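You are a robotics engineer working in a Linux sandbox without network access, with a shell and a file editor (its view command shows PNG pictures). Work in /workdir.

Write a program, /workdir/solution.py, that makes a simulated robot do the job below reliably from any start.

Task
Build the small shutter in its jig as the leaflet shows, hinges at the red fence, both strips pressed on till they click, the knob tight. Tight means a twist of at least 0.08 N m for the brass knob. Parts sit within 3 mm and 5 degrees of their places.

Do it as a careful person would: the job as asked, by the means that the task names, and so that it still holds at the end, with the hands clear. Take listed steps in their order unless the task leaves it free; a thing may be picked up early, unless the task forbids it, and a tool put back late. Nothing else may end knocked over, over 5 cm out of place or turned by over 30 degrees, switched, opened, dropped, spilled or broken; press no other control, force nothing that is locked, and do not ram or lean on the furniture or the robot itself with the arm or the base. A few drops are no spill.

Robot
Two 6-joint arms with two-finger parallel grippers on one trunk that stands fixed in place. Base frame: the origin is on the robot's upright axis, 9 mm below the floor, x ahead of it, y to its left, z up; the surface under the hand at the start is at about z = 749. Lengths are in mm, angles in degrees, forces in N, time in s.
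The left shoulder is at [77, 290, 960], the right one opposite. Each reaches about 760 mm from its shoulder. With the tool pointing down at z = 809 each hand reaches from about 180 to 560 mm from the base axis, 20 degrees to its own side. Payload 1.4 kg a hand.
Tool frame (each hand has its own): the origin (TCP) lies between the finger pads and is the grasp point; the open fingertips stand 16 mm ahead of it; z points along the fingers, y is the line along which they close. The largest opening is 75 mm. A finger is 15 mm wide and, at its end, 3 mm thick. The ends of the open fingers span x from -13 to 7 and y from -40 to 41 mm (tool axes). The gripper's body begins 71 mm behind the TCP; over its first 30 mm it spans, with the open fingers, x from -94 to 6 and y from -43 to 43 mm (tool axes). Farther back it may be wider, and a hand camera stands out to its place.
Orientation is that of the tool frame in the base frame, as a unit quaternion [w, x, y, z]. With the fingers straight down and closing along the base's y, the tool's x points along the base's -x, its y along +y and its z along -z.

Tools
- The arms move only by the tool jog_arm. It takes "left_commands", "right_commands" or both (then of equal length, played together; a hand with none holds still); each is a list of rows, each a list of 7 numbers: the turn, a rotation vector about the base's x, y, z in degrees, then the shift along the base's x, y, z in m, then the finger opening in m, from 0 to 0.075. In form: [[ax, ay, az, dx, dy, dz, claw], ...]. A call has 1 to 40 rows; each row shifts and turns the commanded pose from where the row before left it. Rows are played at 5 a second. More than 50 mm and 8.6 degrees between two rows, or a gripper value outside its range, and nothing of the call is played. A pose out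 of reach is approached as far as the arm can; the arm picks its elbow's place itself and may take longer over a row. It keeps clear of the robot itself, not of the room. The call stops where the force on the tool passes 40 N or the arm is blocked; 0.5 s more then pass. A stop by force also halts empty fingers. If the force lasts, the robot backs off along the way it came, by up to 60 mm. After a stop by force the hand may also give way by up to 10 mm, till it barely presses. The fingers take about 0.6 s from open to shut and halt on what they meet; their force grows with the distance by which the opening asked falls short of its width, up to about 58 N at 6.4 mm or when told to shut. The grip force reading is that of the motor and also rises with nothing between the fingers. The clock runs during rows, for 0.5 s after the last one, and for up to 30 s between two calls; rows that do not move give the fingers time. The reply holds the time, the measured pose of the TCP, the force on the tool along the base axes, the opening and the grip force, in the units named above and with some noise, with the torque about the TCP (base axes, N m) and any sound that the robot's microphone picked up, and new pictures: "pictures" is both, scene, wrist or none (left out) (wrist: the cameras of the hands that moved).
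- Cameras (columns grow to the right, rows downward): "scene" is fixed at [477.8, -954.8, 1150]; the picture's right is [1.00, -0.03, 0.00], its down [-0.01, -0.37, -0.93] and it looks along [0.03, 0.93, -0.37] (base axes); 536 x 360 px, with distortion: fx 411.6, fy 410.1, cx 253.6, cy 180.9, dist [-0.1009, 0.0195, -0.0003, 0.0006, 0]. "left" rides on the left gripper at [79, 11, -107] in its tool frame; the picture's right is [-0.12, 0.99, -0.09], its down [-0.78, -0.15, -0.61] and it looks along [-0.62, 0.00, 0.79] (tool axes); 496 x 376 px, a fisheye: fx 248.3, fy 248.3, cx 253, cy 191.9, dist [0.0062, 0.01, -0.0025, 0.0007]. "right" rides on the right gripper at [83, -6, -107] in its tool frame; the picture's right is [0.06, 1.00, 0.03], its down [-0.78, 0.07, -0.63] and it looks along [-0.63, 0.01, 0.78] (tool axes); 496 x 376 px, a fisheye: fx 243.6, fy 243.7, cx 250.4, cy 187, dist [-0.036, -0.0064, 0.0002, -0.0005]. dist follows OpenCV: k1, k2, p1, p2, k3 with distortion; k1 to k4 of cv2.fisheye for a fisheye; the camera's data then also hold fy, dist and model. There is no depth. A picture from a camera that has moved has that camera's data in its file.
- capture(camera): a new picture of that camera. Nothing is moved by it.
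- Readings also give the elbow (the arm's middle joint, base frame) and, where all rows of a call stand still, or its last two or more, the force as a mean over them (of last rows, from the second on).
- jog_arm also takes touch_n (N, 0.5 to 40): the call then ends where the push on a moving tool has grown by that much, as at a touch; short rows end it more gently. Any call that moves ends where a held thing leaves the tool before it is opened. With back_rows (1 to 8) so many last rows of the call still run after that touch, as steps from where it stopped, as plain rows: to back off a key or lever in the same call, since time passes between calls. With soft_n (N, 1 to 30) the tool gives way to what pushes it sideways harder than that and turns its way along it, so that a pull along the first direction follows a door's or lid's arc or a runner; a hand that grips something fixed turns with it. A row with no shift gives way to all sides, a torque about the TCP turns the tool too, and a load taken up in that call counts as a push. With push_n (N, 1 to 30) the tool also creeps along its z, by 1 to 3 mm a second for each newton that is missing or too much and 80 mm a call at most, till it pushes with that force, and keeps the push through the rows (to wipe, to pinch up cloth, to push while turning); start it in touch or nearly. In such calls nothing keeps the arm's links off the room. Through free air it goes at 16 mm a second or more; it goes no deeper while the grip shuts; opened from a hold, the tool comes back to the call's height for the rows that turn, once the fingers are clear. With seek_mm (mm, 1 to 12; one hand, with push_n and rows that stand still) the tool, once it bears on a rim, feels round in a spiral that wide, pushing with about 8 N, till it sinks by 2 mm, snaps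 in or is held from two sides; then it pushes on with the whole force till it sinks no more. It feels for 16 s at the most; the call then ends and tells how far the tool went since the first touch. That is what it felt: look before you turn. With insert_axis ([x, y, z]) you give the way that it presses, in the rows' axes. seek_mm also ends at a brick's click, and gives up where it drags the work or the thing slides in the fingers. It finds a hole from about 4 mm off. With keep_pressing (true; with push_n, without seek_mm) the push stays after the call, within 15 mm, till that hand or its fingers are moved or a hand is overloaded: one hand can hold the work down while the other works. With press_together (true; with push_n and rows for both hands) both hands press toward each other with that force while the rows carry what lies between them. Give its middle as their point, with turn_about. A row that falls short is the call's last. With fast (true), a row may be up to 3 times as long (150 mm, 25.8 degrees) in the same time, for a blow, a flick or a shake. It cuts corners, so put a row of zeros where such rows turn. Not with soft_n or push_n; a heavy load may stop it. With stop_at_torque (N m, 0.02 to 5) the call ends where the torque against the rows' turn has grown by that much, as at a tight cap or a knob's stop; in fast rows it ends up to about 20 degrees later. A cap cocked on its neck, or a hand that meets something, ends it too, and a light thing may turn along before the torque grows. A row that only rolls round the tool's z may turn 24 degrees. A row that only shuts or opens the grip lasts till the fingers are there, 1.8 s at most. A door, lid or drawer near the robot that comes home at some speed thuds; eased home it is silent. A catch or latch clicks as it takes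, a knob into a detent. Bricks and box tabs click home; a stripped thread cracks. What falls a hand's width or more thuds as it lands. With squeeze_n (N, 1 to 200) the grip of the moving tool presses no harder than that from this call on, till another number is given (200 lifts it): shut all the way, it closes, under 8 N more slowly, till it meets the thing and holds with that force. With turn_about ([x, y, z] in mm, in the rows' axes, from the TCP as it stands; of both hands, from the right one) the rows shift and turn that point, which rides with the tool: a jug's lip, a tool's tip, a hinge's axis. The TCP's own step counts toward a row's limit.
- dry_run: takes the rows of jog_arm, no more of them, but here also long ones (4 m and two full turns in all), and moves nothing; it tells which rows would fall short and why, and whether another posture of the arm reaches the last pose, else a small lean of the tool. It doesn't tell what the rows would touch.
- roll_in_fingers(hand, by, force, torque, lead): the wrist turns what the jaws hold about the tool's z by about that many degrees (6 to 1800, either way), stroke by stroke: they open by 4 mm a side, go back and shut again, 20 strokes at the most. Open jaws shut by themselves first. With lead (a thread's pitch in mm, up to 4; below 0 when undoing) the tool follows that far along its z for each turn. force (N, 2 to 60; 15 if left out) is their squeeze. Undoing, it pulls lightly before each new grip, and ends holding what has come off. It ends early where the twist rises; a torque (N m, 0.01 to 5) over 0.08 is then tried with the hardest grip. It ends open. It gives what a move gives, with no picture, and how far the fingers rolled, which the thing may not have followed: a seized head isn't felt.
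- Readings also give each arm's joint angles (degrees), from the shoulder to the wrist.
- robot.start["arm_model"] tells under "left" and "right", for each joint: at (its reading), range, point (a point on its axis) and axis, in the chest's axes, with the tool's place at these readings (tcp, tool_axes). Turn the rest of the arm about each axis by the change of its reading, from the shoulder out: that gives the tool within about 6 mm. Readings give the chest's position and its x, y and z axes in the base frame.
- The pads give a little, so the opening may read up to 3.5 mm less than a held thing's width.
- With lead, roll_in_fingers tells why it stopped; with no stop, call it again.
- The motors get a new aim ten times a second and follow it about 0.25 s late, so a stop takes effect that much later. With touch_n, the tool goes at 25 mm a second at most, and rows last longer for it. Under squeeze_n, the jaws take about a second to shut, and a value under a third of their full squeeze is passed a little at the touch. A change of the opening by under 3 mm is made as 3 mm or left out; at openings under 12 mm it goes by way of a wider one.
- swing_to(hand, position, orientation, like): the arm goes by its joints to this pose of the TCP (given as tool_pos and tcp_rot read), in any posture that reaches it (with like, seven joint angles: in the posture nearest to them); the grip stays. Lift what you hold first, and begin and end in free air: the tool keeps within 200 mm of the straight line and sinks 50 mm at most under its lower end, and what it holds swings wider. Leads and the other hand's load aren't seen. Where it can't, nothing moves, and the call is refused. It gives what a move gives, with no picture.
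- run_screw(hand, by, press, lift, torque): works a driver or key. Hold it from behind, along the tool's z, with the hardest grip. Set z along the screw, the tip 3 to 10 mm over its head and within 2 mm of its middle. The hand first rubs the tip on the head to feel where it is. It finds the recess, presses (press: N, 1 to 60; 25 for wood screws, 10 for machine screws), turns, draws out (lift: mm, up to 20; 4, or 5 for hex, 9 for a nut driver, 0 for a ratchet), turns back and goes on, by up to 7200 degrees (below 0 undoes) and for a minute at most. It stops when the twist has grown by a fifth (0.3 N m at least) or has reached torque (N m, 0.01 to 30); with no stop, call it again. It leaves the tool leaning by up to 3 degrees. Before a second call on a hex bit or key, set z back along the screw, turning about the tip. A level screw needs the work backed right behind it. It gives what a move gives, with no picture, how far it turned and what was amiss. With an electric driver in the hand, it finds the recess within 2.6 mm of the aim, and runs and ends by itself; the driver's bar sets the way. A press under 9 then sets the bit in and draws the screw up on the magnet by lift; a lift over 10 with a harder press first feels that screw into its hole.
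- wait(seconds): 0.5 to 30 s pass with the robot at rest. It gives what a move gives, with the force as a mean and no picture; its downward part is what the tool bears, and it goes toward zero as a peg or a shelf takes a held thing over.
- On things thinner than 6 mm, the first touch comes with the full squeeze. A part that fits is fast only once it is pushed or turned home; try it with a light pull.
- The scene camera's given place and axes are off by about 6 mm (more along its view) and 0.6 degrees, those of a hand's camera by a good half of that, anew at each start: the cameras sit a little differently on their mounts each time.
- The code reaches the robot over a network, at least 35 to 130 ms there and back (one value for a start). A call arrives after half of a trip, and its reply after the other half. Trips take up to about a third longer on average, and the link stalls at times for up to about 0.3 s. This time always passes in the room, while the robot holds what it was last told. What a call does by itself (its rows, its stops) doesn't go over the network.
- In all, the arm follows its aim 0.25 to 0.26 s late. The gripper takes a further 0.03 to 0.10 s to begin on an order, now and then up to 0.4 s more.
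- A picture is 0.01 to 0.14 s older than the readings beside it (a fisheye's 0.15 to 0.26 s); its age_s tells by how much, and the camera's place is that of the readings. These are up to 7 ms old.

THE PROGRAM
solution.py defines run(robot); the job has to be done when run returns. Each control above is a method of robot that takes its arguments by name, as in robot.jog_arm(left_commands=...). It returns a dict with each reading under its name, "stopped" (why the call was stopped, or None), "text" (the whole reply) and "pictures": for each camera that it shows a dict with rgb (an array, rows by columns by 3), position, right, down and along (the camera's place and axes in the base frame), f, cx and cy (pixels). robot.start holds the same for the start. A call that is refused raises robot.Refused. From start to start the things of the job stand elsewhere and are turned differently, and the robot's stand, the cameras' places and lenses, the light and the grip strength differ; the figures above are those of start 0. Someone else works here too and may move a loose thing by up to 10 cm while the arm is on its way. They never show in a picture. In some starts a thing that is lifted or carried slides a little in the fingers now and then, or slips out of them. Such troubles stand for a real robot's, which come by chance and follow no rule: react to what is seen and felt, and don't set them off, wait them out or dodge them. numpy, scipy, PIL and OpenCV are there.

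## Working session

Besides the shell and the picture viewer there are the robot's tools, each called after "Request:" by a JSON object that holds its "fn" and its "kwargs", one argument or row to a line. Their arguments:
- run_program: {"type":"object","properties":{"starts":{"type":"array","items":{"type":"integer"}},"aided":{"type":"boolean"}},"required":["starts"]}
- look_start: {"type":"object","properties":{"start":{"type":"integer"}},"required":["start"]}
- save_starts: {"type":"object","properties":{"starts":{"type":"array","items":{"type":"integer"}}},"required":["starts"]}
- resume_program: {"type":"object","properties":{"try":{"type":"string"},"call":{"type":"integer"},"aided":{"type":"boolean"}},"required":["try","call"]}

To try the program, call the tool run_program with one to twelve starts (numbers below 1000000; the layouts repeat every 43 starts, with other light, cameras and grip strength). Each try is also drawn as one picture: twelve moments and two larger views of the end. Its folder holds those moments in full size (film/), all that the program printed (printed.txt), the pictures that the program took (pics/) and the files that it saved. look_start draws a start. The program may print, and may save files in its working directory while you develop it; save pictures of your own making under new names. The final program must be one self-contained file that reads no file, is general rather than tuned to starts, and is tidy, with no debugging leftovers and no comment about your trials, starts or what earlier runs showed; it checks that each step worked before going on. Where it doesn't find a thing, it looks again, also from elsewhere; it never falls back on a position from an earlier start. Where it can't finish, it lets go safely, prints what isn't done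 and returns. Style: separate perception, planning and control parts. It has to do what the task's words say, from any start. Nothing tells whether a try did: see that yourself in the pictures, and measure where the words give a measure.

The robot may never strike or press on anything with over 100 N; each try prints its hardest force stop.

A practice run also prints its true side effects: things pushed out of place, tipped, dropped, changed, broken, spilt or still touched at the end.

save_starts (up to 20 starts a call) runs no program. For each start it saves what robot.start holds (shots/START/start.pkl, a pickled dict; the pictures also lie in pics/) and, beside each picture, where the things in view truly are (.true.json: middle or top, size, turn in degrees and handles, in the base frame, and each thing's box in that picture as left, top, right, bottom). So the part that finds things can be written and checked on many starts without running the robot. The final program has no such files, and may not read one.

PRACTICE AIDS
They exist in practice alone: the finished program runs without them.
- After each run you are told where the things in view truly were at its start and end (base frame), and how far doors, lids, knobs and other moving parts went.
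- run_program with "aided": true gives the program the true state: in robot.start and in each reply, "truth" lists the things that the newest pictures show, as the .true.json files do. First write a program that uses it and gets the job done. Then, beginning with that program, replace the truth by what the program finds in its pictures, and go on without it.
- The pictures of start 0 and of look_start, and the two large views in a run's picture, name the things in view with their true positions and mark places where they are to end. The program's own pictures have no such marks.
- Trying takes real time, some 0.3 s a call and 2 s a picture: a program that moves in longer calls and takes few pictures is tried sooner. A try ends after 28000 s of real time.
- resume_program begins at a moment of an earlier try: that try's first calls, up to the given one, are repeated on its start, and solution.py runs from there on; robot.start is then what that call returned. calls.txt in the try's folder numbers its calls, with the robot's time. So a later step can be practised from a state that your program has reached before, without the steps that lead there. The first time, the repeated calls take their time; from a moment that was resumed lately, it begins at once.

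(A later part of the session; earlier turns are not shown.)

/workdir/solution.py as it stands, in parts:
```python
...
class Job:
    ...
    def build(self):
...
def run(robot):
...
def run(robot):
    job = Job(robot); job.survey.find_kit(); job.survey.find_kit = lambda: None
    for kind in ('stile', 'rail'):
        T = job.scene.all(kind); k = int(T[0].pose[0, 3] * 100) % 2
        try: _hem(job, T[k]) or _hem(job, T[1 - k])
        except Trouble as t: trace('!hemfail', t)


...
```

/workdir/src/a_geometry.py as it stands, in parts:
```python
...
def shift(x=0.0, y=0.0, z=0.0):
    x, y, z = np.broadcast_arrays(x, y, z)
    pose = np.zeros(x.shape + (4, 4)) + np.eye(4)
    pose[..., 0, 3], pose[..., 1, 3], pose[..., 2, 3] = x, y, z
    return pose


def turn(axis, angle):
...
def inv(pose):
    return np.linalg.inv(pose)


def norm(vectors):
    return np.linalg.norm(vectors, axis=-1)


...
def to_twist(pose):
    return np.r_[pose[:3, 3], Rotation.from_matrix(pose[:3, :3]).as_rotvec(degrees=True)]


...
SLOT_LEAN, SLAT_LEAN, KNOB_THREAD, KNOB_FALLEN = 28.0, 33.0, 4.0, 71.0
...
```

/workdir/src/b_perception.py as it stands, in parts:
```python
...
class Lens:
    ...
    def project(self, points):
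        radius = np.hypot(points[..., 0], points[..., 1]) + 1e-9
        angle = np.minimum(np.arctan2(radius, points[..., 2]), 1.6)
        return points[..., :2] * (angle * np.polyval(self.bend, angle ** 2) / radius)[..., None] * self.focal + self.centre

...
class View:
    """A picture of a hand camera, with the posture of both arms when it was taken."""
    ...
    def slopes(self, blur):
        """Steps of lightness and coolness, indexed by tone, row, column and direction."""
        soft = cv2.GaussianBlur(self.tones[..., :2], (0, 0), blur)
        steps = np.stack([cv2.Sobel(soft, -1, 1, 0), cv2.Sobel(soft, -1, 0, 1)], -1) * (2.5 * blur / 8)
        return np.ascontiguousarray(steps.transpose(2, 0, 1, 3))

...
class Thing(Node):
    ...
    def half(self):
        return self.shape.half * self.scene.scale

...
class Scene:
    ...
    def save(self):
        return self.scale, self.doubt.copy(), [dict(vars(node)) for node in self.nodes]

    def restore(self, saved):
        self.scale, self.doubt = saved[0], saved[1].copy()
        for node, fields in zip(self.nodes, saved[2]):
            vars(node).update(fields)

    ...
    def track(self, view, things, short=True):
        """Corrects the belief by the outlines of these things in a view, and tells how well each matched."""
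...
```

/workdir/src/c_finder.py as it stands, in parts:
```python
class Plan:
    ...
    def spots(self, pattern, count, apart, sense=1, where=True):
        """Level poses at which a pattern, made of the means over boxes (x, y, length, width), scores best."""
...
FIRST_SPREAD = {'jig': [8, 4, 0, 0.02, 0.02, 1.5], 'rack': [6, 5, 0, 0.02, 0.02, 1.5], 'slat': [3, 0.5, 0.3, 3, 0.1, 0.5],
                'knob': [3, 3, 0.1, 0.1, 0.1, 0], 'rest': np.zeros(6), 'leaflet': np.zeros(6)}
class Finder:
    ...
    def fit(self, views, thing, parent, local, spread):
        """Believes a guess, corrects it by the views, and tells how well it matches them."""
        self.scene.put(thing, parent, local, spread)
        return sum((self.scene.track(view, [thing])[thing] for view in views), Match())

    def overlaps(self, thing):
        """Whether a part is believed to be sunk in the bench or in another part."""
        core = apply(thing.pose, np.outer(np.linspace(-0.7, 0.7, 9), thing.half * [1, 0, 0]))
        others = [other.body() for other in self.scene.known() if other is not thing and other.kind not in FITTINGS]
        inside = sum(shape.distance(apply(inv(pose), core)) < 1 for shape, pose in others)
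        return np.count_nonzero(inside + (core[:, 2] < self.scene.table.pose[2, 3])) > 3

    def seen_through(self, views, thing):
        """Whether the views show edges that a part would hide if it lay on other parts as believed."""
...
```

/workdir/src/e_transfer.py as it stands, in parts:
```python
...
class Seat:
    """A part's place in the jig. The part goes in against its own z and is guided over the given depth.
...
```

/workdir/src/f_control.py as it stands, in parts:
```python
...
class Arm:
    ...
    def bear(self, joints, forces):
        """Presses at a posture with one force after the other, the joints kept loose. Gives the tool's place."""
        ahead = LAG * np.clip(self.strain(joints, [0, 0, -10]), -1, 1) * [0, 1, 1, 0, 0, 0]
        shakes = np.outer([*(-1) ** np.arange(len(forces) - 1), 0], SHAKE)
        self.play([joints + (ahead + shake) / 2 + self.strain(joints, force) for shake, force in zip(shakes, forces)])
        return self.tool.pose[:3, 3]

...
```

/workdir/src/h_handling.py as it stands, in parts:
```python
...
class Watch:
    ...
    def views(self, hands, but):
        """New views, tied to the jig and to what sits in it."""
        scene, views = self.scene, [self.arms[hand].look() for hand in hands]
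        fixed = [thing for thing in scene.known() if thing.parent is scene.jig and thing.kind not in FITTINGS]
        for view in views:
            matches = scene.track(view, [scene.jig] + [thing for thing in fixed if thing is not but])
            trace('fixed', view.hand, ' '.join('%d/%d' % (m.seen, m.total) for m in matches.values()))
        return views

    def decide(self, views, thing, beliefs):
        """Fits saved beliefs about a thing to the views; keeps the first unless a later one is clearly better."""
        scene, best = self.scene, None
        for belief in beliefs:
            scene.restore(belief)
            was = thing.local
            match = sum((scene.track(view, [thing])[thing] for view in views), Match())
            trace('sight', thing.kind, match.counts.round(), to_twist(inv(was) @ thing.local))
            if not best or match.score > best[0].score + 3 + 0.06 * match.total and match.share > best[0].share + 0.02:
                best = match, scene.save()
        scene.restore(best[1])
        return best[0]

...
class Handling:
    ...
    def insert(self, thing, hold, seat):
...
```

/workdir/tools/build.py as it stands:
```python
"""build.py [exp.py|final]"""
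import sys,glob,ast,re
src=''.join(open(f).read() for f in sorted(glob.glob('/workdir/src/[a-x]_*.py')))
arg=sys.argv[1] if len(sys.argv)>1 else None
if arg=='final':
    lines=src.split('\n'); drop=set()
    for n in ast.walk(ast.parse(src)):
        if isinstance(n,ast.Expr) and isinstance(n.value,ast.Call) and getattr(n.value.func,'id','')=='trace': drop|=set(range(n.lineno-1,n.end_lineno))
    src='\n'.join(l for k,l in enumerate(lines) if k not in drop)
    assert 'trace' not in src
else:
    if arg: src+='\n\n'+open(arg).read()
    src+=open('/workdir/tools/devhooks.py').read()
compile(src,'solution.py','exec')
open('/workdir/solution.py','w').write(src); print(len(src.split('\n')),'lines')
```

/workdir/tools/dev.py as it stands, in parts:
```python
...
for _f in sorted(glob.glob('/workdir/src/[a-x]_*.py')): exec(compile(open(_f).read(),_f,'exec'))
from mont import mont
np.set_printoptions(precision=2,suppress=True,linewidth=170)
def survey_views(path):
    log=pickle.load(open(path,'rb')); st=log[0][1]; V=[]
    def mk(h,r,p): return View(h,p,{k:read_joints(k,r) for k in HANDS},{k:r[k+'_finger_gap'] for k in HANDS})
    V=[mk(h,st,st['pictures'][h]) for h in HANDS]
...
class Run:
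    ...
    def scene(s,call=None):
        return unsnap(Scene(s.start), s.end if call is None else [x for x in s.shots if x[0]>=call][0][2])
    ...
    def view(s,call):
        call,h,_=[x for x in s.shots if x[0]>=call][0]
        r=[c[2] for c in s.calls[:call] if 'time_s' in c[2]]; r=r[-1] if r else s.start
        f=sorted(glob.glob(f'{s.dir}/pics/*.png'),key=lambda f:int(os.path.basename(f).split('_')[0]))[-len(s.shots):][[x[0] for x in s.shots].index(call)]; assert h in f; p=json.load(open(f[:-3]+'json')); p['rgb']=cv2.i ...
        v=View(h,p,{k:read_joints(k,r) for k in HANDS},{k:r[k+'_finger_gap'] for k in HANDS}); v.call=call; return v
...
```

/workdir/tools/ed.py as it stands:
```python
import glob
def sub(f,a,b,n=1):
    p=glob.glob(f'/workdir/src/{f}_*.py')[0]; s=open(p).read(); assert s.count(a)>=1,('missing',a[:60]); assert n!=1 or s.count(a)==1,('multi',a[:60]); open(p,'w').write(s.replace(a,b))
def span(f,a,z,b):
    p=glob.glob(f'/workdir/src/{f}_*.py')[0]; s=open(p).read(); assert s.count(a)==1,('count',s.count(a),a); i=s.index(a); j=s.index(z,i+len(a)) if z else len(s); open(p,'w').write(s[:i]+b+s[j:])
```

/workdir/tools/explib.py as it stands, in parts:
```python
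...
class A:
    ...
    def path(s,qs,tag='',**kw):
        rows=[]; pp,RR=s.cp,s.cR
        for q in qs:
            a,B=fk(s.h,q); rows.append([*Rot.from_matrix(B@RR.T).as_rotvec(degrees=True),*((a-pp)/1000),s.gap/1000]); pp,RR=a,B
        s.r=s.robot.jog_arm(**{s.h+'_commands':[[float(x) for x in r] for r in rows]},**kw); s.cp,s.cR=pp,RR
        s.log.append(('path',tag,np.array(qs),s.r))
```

```bash
cd /workdir && cat > tools/lint.py <<'E'
"""lint.py: simple checks of the final build"""
import ast,re,collections,subprocess
subprocess.run(['python3','/workdir/tools/build.py','final'])
src=open('/workdir/solution.py').read(); tree=ast.parse(src); L=src.split('\n')
print('widths',collections.Counter(min(len(l),130)//5*5 for l in L if len(l)>115))
for k,l in enumerate(L):
    if len(l)>125: print('long',k+1,len(l),l.strip()[:70])
    if '#' in l and '====' not in l: print('comment',k+1,l.strip()[:130])
words=collections.Counter(re.findall(r'\w+',src))
for n in ast.walk(tree):
    if isinstance(n,(ast.FunctionDef,ast.ClassDef)) and words[n.name]<2 and not n.name.startswith('__'): print('unused def',n.name)
for n in tree.body:
    for m in ast.walk(n):
        if isinstance(n,(ast.Assign,)) and isinstance(m,ast.Name) and isinstance(m.ctx,ast.Store) and words[m.id]<2: print('unused const',m.id)
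        if isinstance(m,ast.alias) and words[(m.asname or m.name)]<2: print('unused import',m.name)
loads={n.attr for n in ast.walk(tree) if isinstance(n,ast.Attribute) and isinstance(n.ctx,ast.Load)}
for n in ast.walk(tree):
    if isinstance(n,ast.Attribute) and isinstance(n.ctx,ast.Store) and n.attr not in loads: print('unused attr',n.attr,n.lineno)
    if isinstance(n,ast.FunctionDef):
        ld={m.id for m in ast.walk(n) if isinstance(m,ast.Name) and isinstance(m.ctx,ast.Load)}
        st={m.id for m in ast.walk(n) if isinstance(m,ast.Name) and isinstance(m.ctx,ast.Store)}|{a.arg for a in n.args.args}
        if st-ld-{'_','self'}: print('unused local',n.name,st-ld-{'_','self'})
        if n.end_lineno-n.lineno>45: print('big',n.name,n.end_lineno-n.lineno)
E
python3 tools/lint.py; grep -n "FIRST_SPREAD" solution.py
```

```text
2920 lines
widths Counter({115: 62, 120: 48, 125: 13, 130: 1})
comment 21 # Geometry: poses, the arms' kinematics and the shapes of things
comment 232 # The kit at its nominal size. Long parts lie along their x. The jig's y points to the red fence.
comment 379 # Perception: pictures, one filter for the places of things and the errors of the arms, and finding things
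long 458 126 strength *= (here > before) & (here >= after) & ((expected > 0.025) | 
comment 635 # ---- the filter
comment 707 # ---- what a picture should show
comment 794 # ---- fitting it to the picture
long 1095 128 if not self.overlaps(thing) and (kept or not (match.ends_amiss or self
long 1096 129 results.append((match, (thing, guess[1], thing.local, np.multiply(gues
long 1115 126 match = self.fit([view], scene.jig, scene.table, spot @ turn('z', angl
long 1225 127 inner, outer = (self.scene.lenses[view.hand].project(rim + side * outw
long 1245 126 local = spot @ shift(z=heights[k]) @ turn('y', -np.degrees(np.arctan(s
comment 1353 # Planning: free ways, places to look from, grasps, and how a part gets to its seat
comment 1359 # The bench's front part and the window at its left end, in the frame of the jig, which is screwed to the bench.
long 1612 126 slots = [Seat(scene, 'slat %d from the right' % (k + 1), 'slat', shift
comment 2102 # Control: moving soft arms with sticky joints
long 2228 134 around = turn('z', 57 * np.arange(-rows, 0))[:, :3, :3] @ np.linspace(
comment 2266 # The job: getting to know the bench, then part after part
unused def run
big outline 50
unused local leaflet {'score'}
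unused local views {'matches'}
unused local decide {'was'}
unused attr picture 430
1032:FIRST_SPREAD = {'jig': [8, 4, 0, 0.02, 0.02, 1.5], 'rack': [6, 5, 0, 0.02, 0.02, 1.5], 'slat': [3, 0.5, 0.3, 3, 0.1, 0.5],
1115:                match = self.fit([view], scene.jig, scene.table, spot @ turn('z', angle) @ shift(y=-104), FIRST_SPREAD['jig'])
1129:            scene.put(thing, thing.parent, thing.local, FIRST_SPREAD.get(thing.kind, ROUGHLY_LEVEL))
1320:            scene.put(rack, scene.table, spot @ shift(y=aside), FIRST_SPREAD['rack'])
```

```bash
cd /workdir && sed -n '426,433p;457,459p;1032,1034p;1078,1102p;1113,1117p;1122,1132p;1223,1227p;1243,1246p;1610,1614p;2226,2230p' solution.py; grep -n "def leaflet(" -A26 src/c_finder.py; grep -n "\.picture" src/*.py tools/*.py | cut -c1-80
```

```text
class View:
    """A picture of a hand camera, with the posture of both arms when it was taken."""

    def __init__(self, hand, picture, joints, gaps):
        self.hand, self.joints, self.gaps, self.picture = hand, joints, gaps, picture
        red, green, blue = cv2.split(cv2.GaussianBlur(picture['rgb'].astype(np.float32), (0, 0), 0.7) + 12)
        light = 0.3 * red + 0.59 * green + 0.11 * blue
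        self.tones = cv2.merge([np.log(light), np.log(green * blue) / 2 - np.log(red), light, (green + blue) / 2 - red])
        strength = np.minimum(here / (profile[:, 2:-2, 2].clip(0) + 30), 0.15)
        strength *= (here > before) & (here >= after) & ((expected > 0.025) | (edges.sense[:, None] == 0)) & (strength > 0.02)
        fraction = (after - before) / np.maximum(2 * here - before - after, 1e-6)
FIRST_SPREAD = {'jig': [8, 4, 0, 0.02, 0.02, 1.5], 'rack': [6, 5, 0, 0.02, 0.02, 1.5], 'slat': [3, 0.5, 0.3, 3, 0.1, 0.5],
                'knob': [3, 3, 0.1, 0.1, 0.1, 0], 'rest': np.zeros(6), 'leaflet': np.zeros(6)}

            scene.restore(before)
        return matches[1].score > matches[0].score + 8

    def settle_on(self, views, guesses, least=0.6, count=3):
        """Tries guesses (thing, parent, local pose, spread) on the views and keeps the best if it is good enough.

        Many guesses are first thinned out on fewer views. The place of the best is noted as a lead for a closer look.
        """
        scene, before, results, chosen = self.scene, self.scene.save(), [], {}
        for used, kept in ((1, 40), (2, 6), (count, 0)):
            if len(guesses) > 1.5 * kept:
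                results = []
                for guess in guesses:
                    thing, place = guess[0], tuple(np.round(guess[2][:2, 3] / 60))
                    scene.put(*guess)
                    chosen[place] = chosen.get(place) or self.best_views(views, thing, count)
                    match = self.fit(chosen[place][:used], *guess)
                    if not self.overlaps(thing) and (kept or not (match.ends_amiss or self.seen_through(chosen[place], thing))):
                        results.append((match, (thing, guess[1], thing.local, np.multiply(guess[3], 0.7)), kept or scene.save()))
                    scene.restore(before)
                results.sort(key=lambda result: -result[0].score * result[0].share)
                guesses = [result[1] for result in results[:kept]]
        self.lead = results[0][1][2][:3, 3] if results else None
        if results and results[0][0].share >= least and results[0][0].seen >= 12:
            scene.restore(results[0][2])
            fences = Plan(scene, [view], (500, 0), 450, JIG_RIM).spots(bar_pattern(334, 12), 1, 0, sense=-1)
            for (_, spot), angle in itertools.product(fences, (0, 180)):
                match = self.fit([view], scene.jig, scene.table, spot @ turn('z', angle) @ shift(y=-104), FIRST_SPREAD['jig'])
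                fits.append((match.score, scene.save()))
                scene.restore(prior)
        scene.restore(max(results, key=lambda result: result[0])[1])

    def refit(self, views, prior, orders):
        """Fits the arms' errors and all known things anew. A false match misleads later ones, so orders are compared."""
        scene, results = self.scene, []
        scene.doubt, pull = prior[1].copy(), scene.pull_toward(prior)
        for thing in scene.known():
            scene.put(thing, thing.parent, thing.local, FIRST_SPREAD.get(thing.kind, ROUGHLY_LEVEL))
        things, start = [thing for thing in scene.known() if thing.kind not in FITTINGS[1:]], scene.save()
        for _ in range(orders):
            scene.restore(start)
        farthest = profile[(profile @ [np.cos(angles), np.sin(angles)]).argmax(0)][np.int32(20.5 + 20 * along[..., 0])]
        rim = middle + farthest[..., :1] * unit(outward - along * axis + 1e-9) + farthest[..., 1:] * axis
        inner, outer = (self.scene.lenses[view.hand].project(rim + side * outward * norm(middle[0]) / 220) for side in (-1, 1))
        lighter = resample(view.tones, outer)[..., 0] - resample(view.tones, inner)[..., 0]
        bluer = resample(view.blueness, outer) - resample(view.blueness, inner)
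        heights = (ground - slopes[:, None] * x[0]).max(1)
        k = (heights + 3 * np.abs(slopes)).argmin()
        local = spot @ shift(z=heights[k]) @ turn('y', -np.degrees(np.arctan(slopes[k]))) @ shift(z=half[2]) @ turn('x', roll)
        level = heights[k] < 0.5 and roll % 90 == 0
    across, slat_height, sides = turn('z', 90), 16.1, np.linspace(-1, 1, 7)
    slat_xs = SLOT_MOUTHS[::-1] - (STILE_TOP - slat_height) * np.tan(np.radians(SLOT_LEAN))
    slots = [Seat(scene, 'slat %d from the right' % (k + 1), 'slat', shift(x, 0, slat_height) @ turn('y', SLAT_LEAN) @ across,
                  28, range(-28, 5, 4)) for k, x in enumerate(slat_xs)]
    for *firsts, last in (slots[:4], slots[4:]):
        joints, down = self.reaching(pose), np.array([0, 0, -3.0])
        across = 2.4 * turn('z', joints[0])[:3, 1]
        around = turn('z', 57 * np.arange(-rows, 0))[:, :3, :3] @ np.linspace(across / 8 + 0.4 * down, across + down, rows)[..., None]
        ends = self.bear(joints, [*around[..., 0], *[down + across] * 6]), self.bear(joints, [down, *[down - across] * 6])
        middle = self.bear(joints, [down] * 5)
257:    def leaflet(self, views):
258-        """The leaflet's foot is a long step from wood to plain paper behind the red fence."""
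259-        scene, leaflet = self.scene, self.scene.all('leaflet')[0]
260-        plan = Plan(scene, views, apply(scene.jig.pose, [0, 280, 0]), 550, 0)
261-        on_jig = apply(inv(scene.jig.pose), plan.points)
262-        behind = (np.abs(on_jig[..., 0]) < 220) & (on_jig[..., 1] > 125) & (on_jig[..., 1] < 420)
263-
264-        plan.values = plan.values.clip(np.percentile(plan.values[behind], 15), None)
265-
266-        def foot(mean):
267-            steps = np.sort([mean(x, 6, 90, 8) - mean(x, -8, 90, 10) for x in (-135, -45, 45, 135)], 0)
268-            return np.maximum(steps[:3].mean(0), -steps[1:].mean(0))
269-
270-        for score, spot in plan.spots(foot, 4, (100, 15), where=behind):
271-            facing = spot[:3, 1] @ scene.jig.pose[:3, 1]
272-            spot = spot @ turn('z', 180 * (facing < 0))
273-            xs = np.arange(-350, 351, 5.0)
274-            paper, wood = plan.along(spot, xs, 6), plan.along(spot, xs, -7)
275-            step = np.median((paper - wood)[40:100])
276-            if abs(facing) > 0.8 and step > 0.05:
277-                plain = 0.5 - np.abs(paper - np.median(paper[40:100])) / step
278-                gain = np.cumsum(np.minimum(plain.clip(-0.5, 0.3), ((paper - wood) / step - 0.45).clip(-0.25)))
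279-                width = xs - xs[:, None]
280-                merit = np.where((width > 370) & (width < 500), gain - gain[:, None], -np.inf)
281-                ends = xs[list(np.unravel_index(merit.argmax(), merit.shape))]
282-                leaflet.shape = leaflet_shape((np.ptp(ends) / 2 + 5) / scene.scale)
283-                scene.put(leaflet, scene.jig, inv(scene.jig.local) @ spot @ shift(ends.mean(), -2), np.zeros(6))
src/b_perception.py:55:        self.hand, self.joints, self.gaps, self.picture =
tools/crop.py:13:        k=110/(r/d*245); im=cv2.warpAffine(np.ascontiguousarray
tools/dev.py:17:    im=cv2.resize(v.picture['rgb'][...,::-1],None,fx=k,fy=k,inte
tools/dev.py:27:    im=resample(np.ascontiguousarray(v.picture['rgb'][...,::-1])
tools/leaf.py:10:        im=resample(np.ascontiguousarray(v.picture['rgb'][...,:
tools/ov.py:6:    ims.append(cv2.resize(v.picture['rgb'][...,::-1],None,fx=k,fy=
tools/pl.py:9:    P=[type('P',(Plan,),{'sample':lambda s,v,px,c=c:resample(np.lo
tools/zo.py:8:    for L,im in ((raw,cv2.resize(v.picture['rgb'][...,::-1],None,f
```

```bash
cd /workdir; cat > /tmp/e.py <<'E'
import sys; sys.path.insert(0,'tools')
from ed import *
sub('b',"self.hand, self.joints, self.gaps, self.picture = hand, joints, gaps, picture","self.hand, self.joints, self.gaps = hand, joints, gaps")
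sub('b',"""        strength *= (here > before) & (here >= after) & ((expected > 0.025) | (edges.sense[:, None] == 0)) & (strength > 0.02)
""","""        as_expected = (expected > 0.025) | (edges.sense[:, None] == 0)
        strength *= (here > before) & (here >= after) & as_expected & (strength > 0.02)
""")
span('c',"                    if not self.overlaps(thing) and (kept or","                    scene.restore(before)\n                results.sort","""                    flawed = not kept and (match.ends_amiss or self.seen_through(chosen[place], thing))
                    if not (flawed or self.overlaps(thing)):
                        closer = thing, guess[1], thing.local, np.multiply(guess[3], 0.7)
                        results.append((match, closer, kept or scene.save()))
""")
sub('c',"""                match = self.fit([view], scene.jig, scene.table, spot @ turn('z', angle) @ shift(y=-104), FIRST_SPREAD['jig'])
""","""                local = spot @ turn('z', angle) @ shift(y=-104)
                match = self.fit([view], scene.jig, scene.table, local, FIRST_SPREAD['jig'])
""")
sub('c',"""        inner, outer = (self.scene.lenses[view.hand].project(rim + side * outward * norm(middle[0]) / 220) for side in (-1, 1))
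""","""        step = outward * norm(middle[0]) / 220
        inner, outer = map(self.scene.lenses[view.hand].project, (rim - step, rim + step))
""")
sub('c',"""        local = spot @ shift(z=heights[k]) @ turn('y', -np.degrees(np.arctan(slopes[k]))) @ shift(z=half[2]) @ turn('x', roll)
""","""        pitch = -np.degrees(np.arctan(slopes[k]))
        local = spot @ shift(z=heights[k]) @ turn('y', pitch) @ shift(z=half[2]) @ turn('x', roll)
""")
sub('c',"for score, spot in plan.spots(foot","for _, spot in plan.spots(foot")
sub('c',"(on_jig[..., 1] < 420)\n\n        plan.values","(on_jig[..., 1] < 420)\n        plan.values")
sub('e',"""    slots = [Seat(scene, 'slat %d from the right' % (k + 1), 'slat', shift(x, 0, slat_height) @ turn('y', SLAT_LEAN) @ across,
                  28, range(-28, 5, 4)) for k, x in enumerate(slat_xs)]
""","""    slots = [Seat(scene, 'slat %d from the right' % (k + 1), 'slat', pose, 28, range(-28, 5, 4))
             for k, pose in enumerate(shift(slat_xs, 0, slat_height) @ turn('y', SLAT_LEAN) @ across)]
""")
span('f',"        around = turn('z', 57","        middle = self.bear","""        growing = np.linspace(across / 8 + 0.4 * down, across + down, rows)
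        around = (turn('z', 57 * np.arange(-rows, 0))[:, :3, :3] @ growing[..., None])[..., 0]
        ends = self.bear(joints, [*around, *[down + across] * 6]), self.bear(joints, [down, *[down - across] * 6])
""")
span('h',"            matches = scene.track(view, [scene.jig] + [thing for thing in fixed","        return views","""            scene.track(view, [scene.jig] + [thing for thing in fixed if thing is not but])
""")
sub('h',"            was = thing.local\n","")
sub('h',"match.counts.round(), to_twist(inv(was) @ thing.local))","match.counts.round(), thing.pose[:3, 3].round(1))")
s=open('tools/dev.py').read()
if '_vi0' not in s:
    s=s.replace("from mont import mont\n","from mont import mont\n_vi0=View.__init__\ndef _vi1(s,h,p,j,g): _vi0(s,h,p,j,g); s.picture=p\nView.__init__=_vi1\n"); open('tools/dev.py','w').write(s)
E
python3 /tmp/e.py; grep -n "trace('leaflet\|score" src/c_finder.py | cut -c1-140; grep -n "def seen_through" -A16 src/c_finder.py
```

```text
36:        """Level poses at which a pattern, made of the means over boxes (x, y, length, width), scores best."""
47:            score = cv2.warpAffine(pattern(mean), matrix, (size, size), flags=cv2.WARP_INVERSE_MAP | cv2.INTER_LINEAR)
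48:            heading[score > best] = angle
49:            best = np.maximum(best, score)
52:    def peaks(self, scores, count, apart, heading=None):
53:        scores, found = scores * self.seen, []
54:        while len(found) < count and scores.max() > 0.04:
55:            cell = np.unravel_index(scores.argmax(), scores.shape)
57:            found.append((scores[cell], pose))
58:            scores[(np.abs(apply(inv(pose), self.points)[..., :2]) <= apart).all(-1)] = 0
100:    def score(mean):
106:    return score
111:    def score(mean):
115:    return score
120:    def score(mean):
124:    return score
176:        return matches[1].score > matches[0].score + 8
197:                results.sort(key=lambda result: -result[0].score * result[0].share)
217:                fits.append((match.score, scene.save()))
222:            results += [(match.score, scene.save())] * bool(match.share > 0.6 and match.seen > 500)
242:        overall, belief = max(results, key=lambda result: result[0].score)
165:    def seen_through(self, views, thing):
166-        """Whether the views show edges that a part would hide if it lay on other parts as believed."""
167-        scene, before, body, matches = self.scene, self.scene.save(), Body(*thing.body()), []
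168-        under = [other for other in scene.known()
169-                 if other is not thing and other.kind not in FITTINGS and body.room(Body(*other.body()), 4) < 4]
170-        if not under:
171-            return False
172-        for thing.found in (True, False):
173-            matches.append(sum((match for view in views for match in scene.track(view, under).values()), Match()))
174-            scene.restore(before)
175-        trace('through', thing.kind, matches[1].seen - matches[0].seen, matches[1].total - matches[0].total)
176-        return matches[1].score > matches[0].score + 8
177-
178-    def settle_on(self, views, guesses, least=0.6, count=3):
179-        """Tries guesses (thing, parent, local pose, spread) on the views and keeps the best if it is good enough.
180-
181-        Many guesses are first thinned out on fewer views. The place of the best is noted as a lead for a closer look.
```

```bash
cd /workdir && cat tools/leaf.py; python3 tools/lint.py | grep -v comment
```

```text
exec(open('/workdir/tools/dev.py').read())
ims=[]
for name in sys.argv[1:]:
    R=Run(name); last=max(int(l.split('|')[0]) for l in open(R.dir+'/trace.txt') if '!survey' in l)
    V=R.views(0,last); sc=R.after(last); L=sc.all('leaflet')[0]
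    T=L.pose@turn('x',65.6); best=None
    a,b=np.meshgrid(np.arange(-230,230,1.),np.arange(320,0,-1.)); P=apply(T,np.dstack([a,b,0*a])); tot=np.zeros(a.shape+(3,)); W=np.zeros(a.shape)+1e-30
    for v in V:
        l=apply(inv(sc.enter(v)),P); px=sc.lenses[v.hand].project(l); w=resample(v.clear,px,cv2.INTER_NEAREST)*(300/norm(l))**12
        im=resample(np.ascontiguousarray(v.picture['rgb'][...,::-1]),px,cv2.INTER_CUBIC); tot+=w[...,None]*im; W+=w
    im=np.uint8(tot/W[...,None]); cv2.putText(im,name[4:],(300,14),0,.5,(255,0,255)); ims.append(im)
mont(ims,'/workdir/view/o.png',4,.9)
2925 lines
widths Counter({115: 62, 120: 47, 125: 6})
unused def run
big outline 50
```

```bash
cd /workdir && rm -f view/o.png; sed -i "s#mont(ims,'/workdir/view/o.png',4,.9)#mont(ims,'/workdir/view/o.png',5,.85)#" tools/leaf.py; timeout 560 python3 tools/leaf.py $(ls -d runs/04[23]*/log.pkl runs/045_start{5,14,16,18,28,31,36}/log.pkl | cut -d/ -f2 | head -30)
```

```text
(no output)
```

View /workdir/view/o.png

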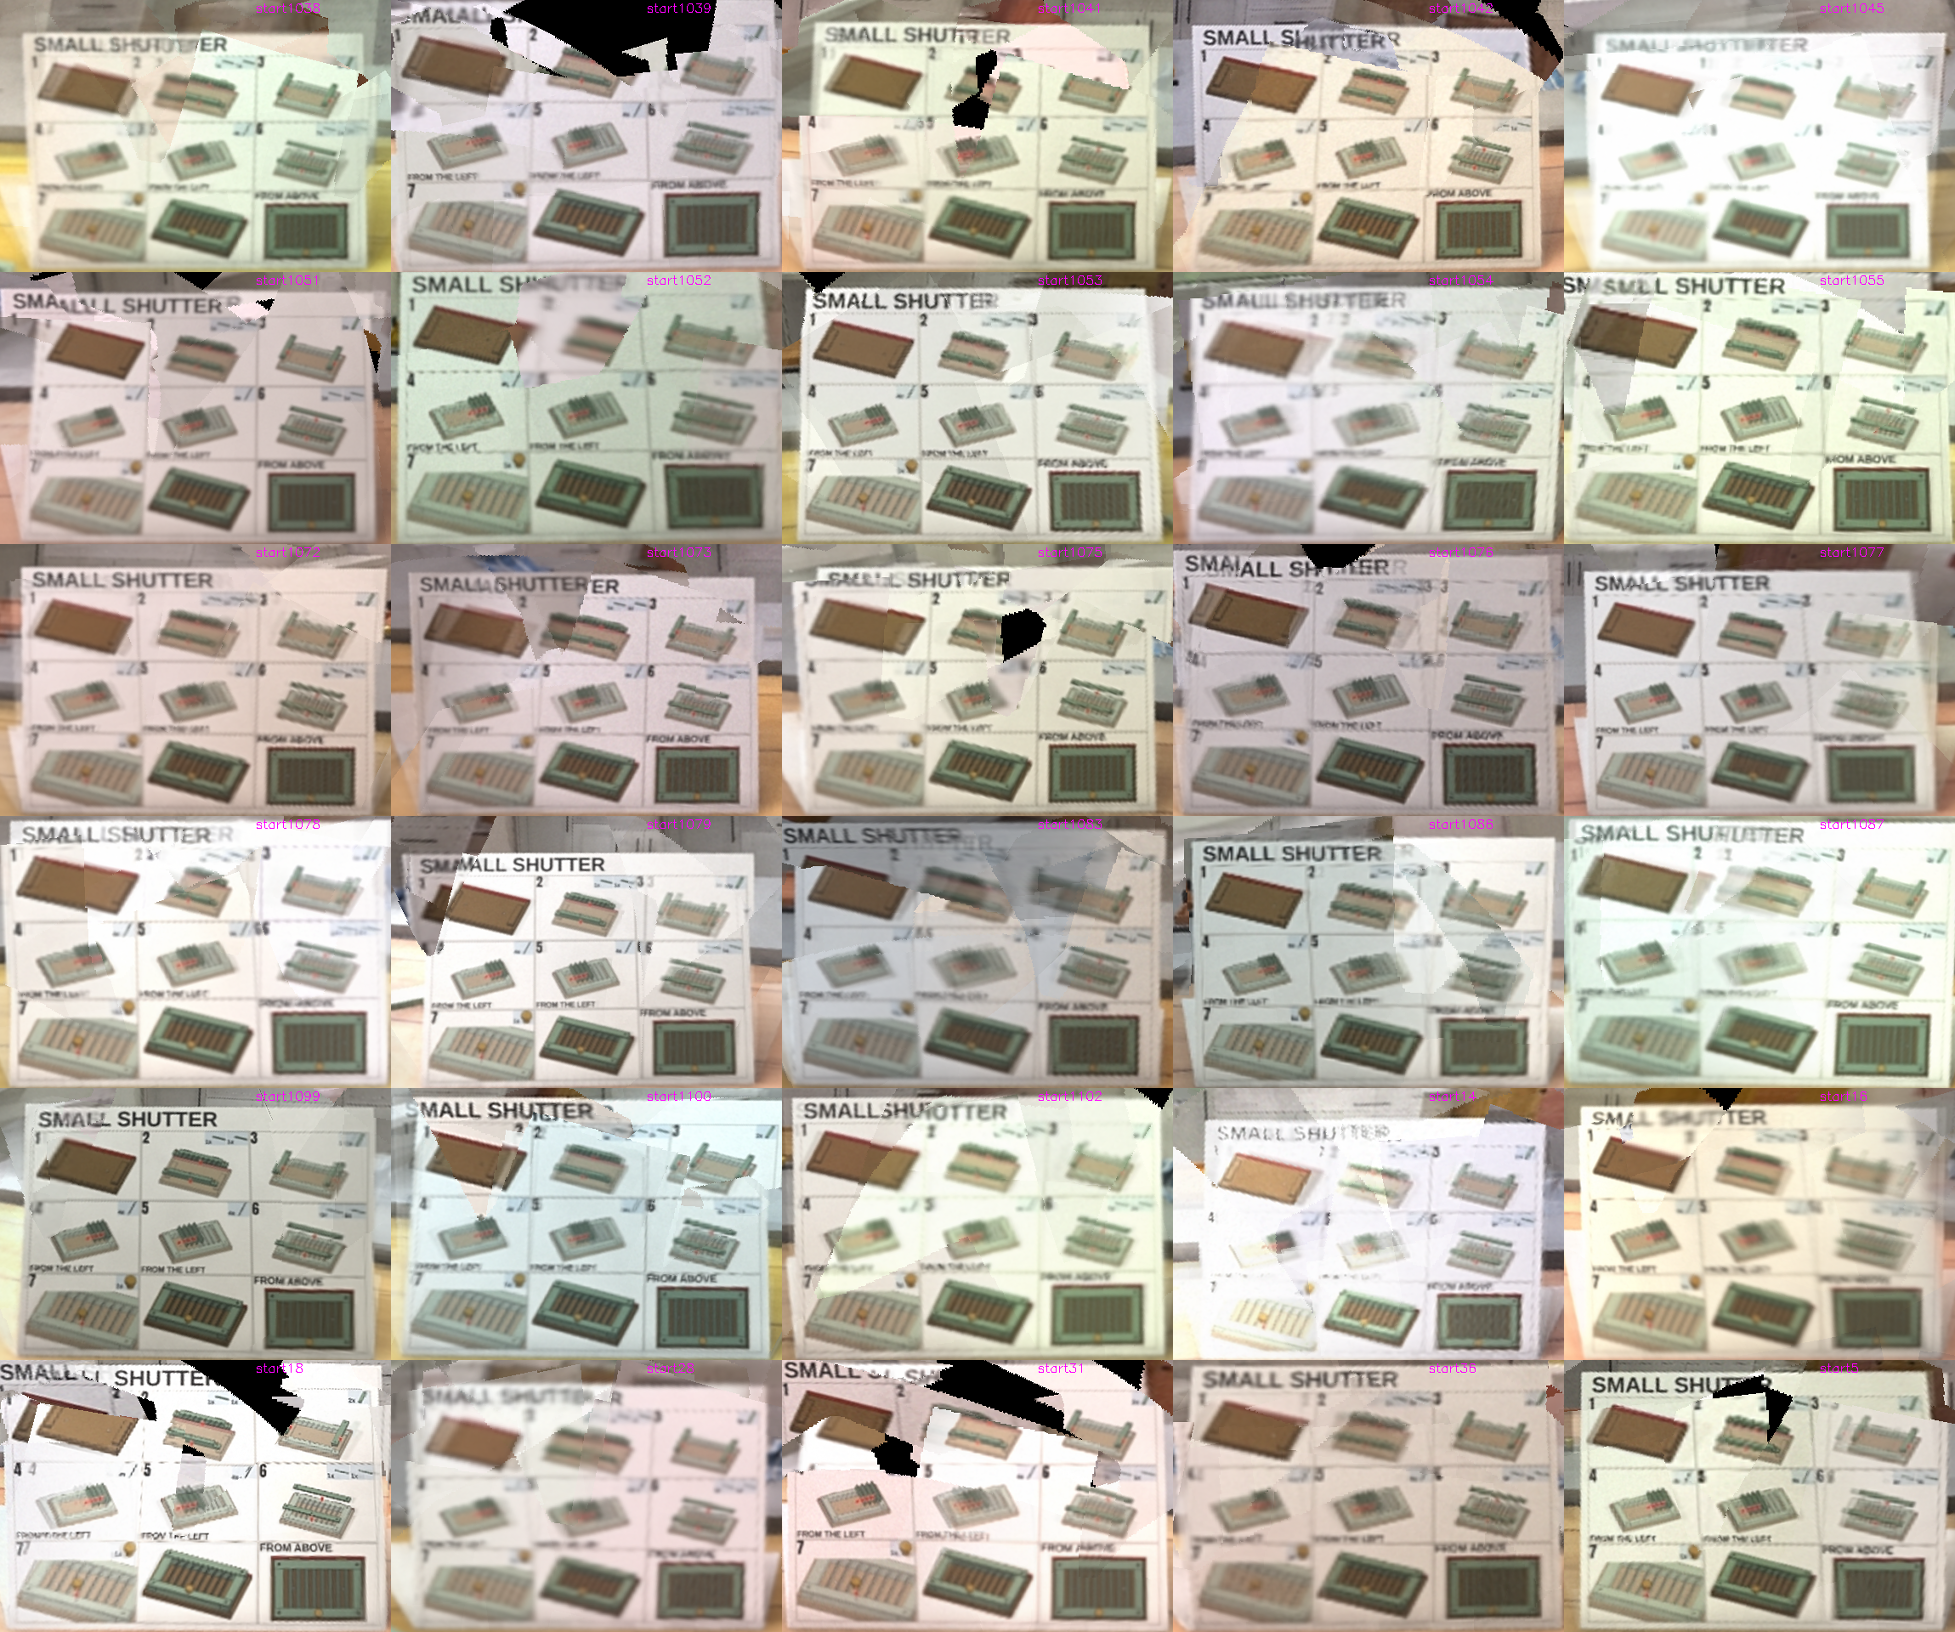

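```bash
cd /workdir && python3 tools/build.py && timeout 500 python3 tools/plan.py 27 28
```

```text
3044 linesTraceback (most recent call last):
  File "/workdir/tools/plan.py", line 40, in <module>
    print(s,*seed,simulate(sc),'%.0fs'%(time.time()-t0),flush=True)
                  ~~~~~~~~^^^^
  File "/workdir/tools/plan.py", line 30, in simulate
    try: j.advance(step)
         ~~~~~~~~~^^^^^^
  File "/workdir/src/i_job.py", line 84, in advance
    return self.handling.tighten(seat) if seat.kind == 'knob' else self.fasten(seat)
                                                                   ~~~~~~~~~~~^^^^^^
  File "/workdir/src/i_job.py", line 113, in fasten
    if self.scene.clicked:
       ^^^^^^^^^^^^^^^^^^
AttributeError: 'Scene' object has no attribute 'clicked'
```

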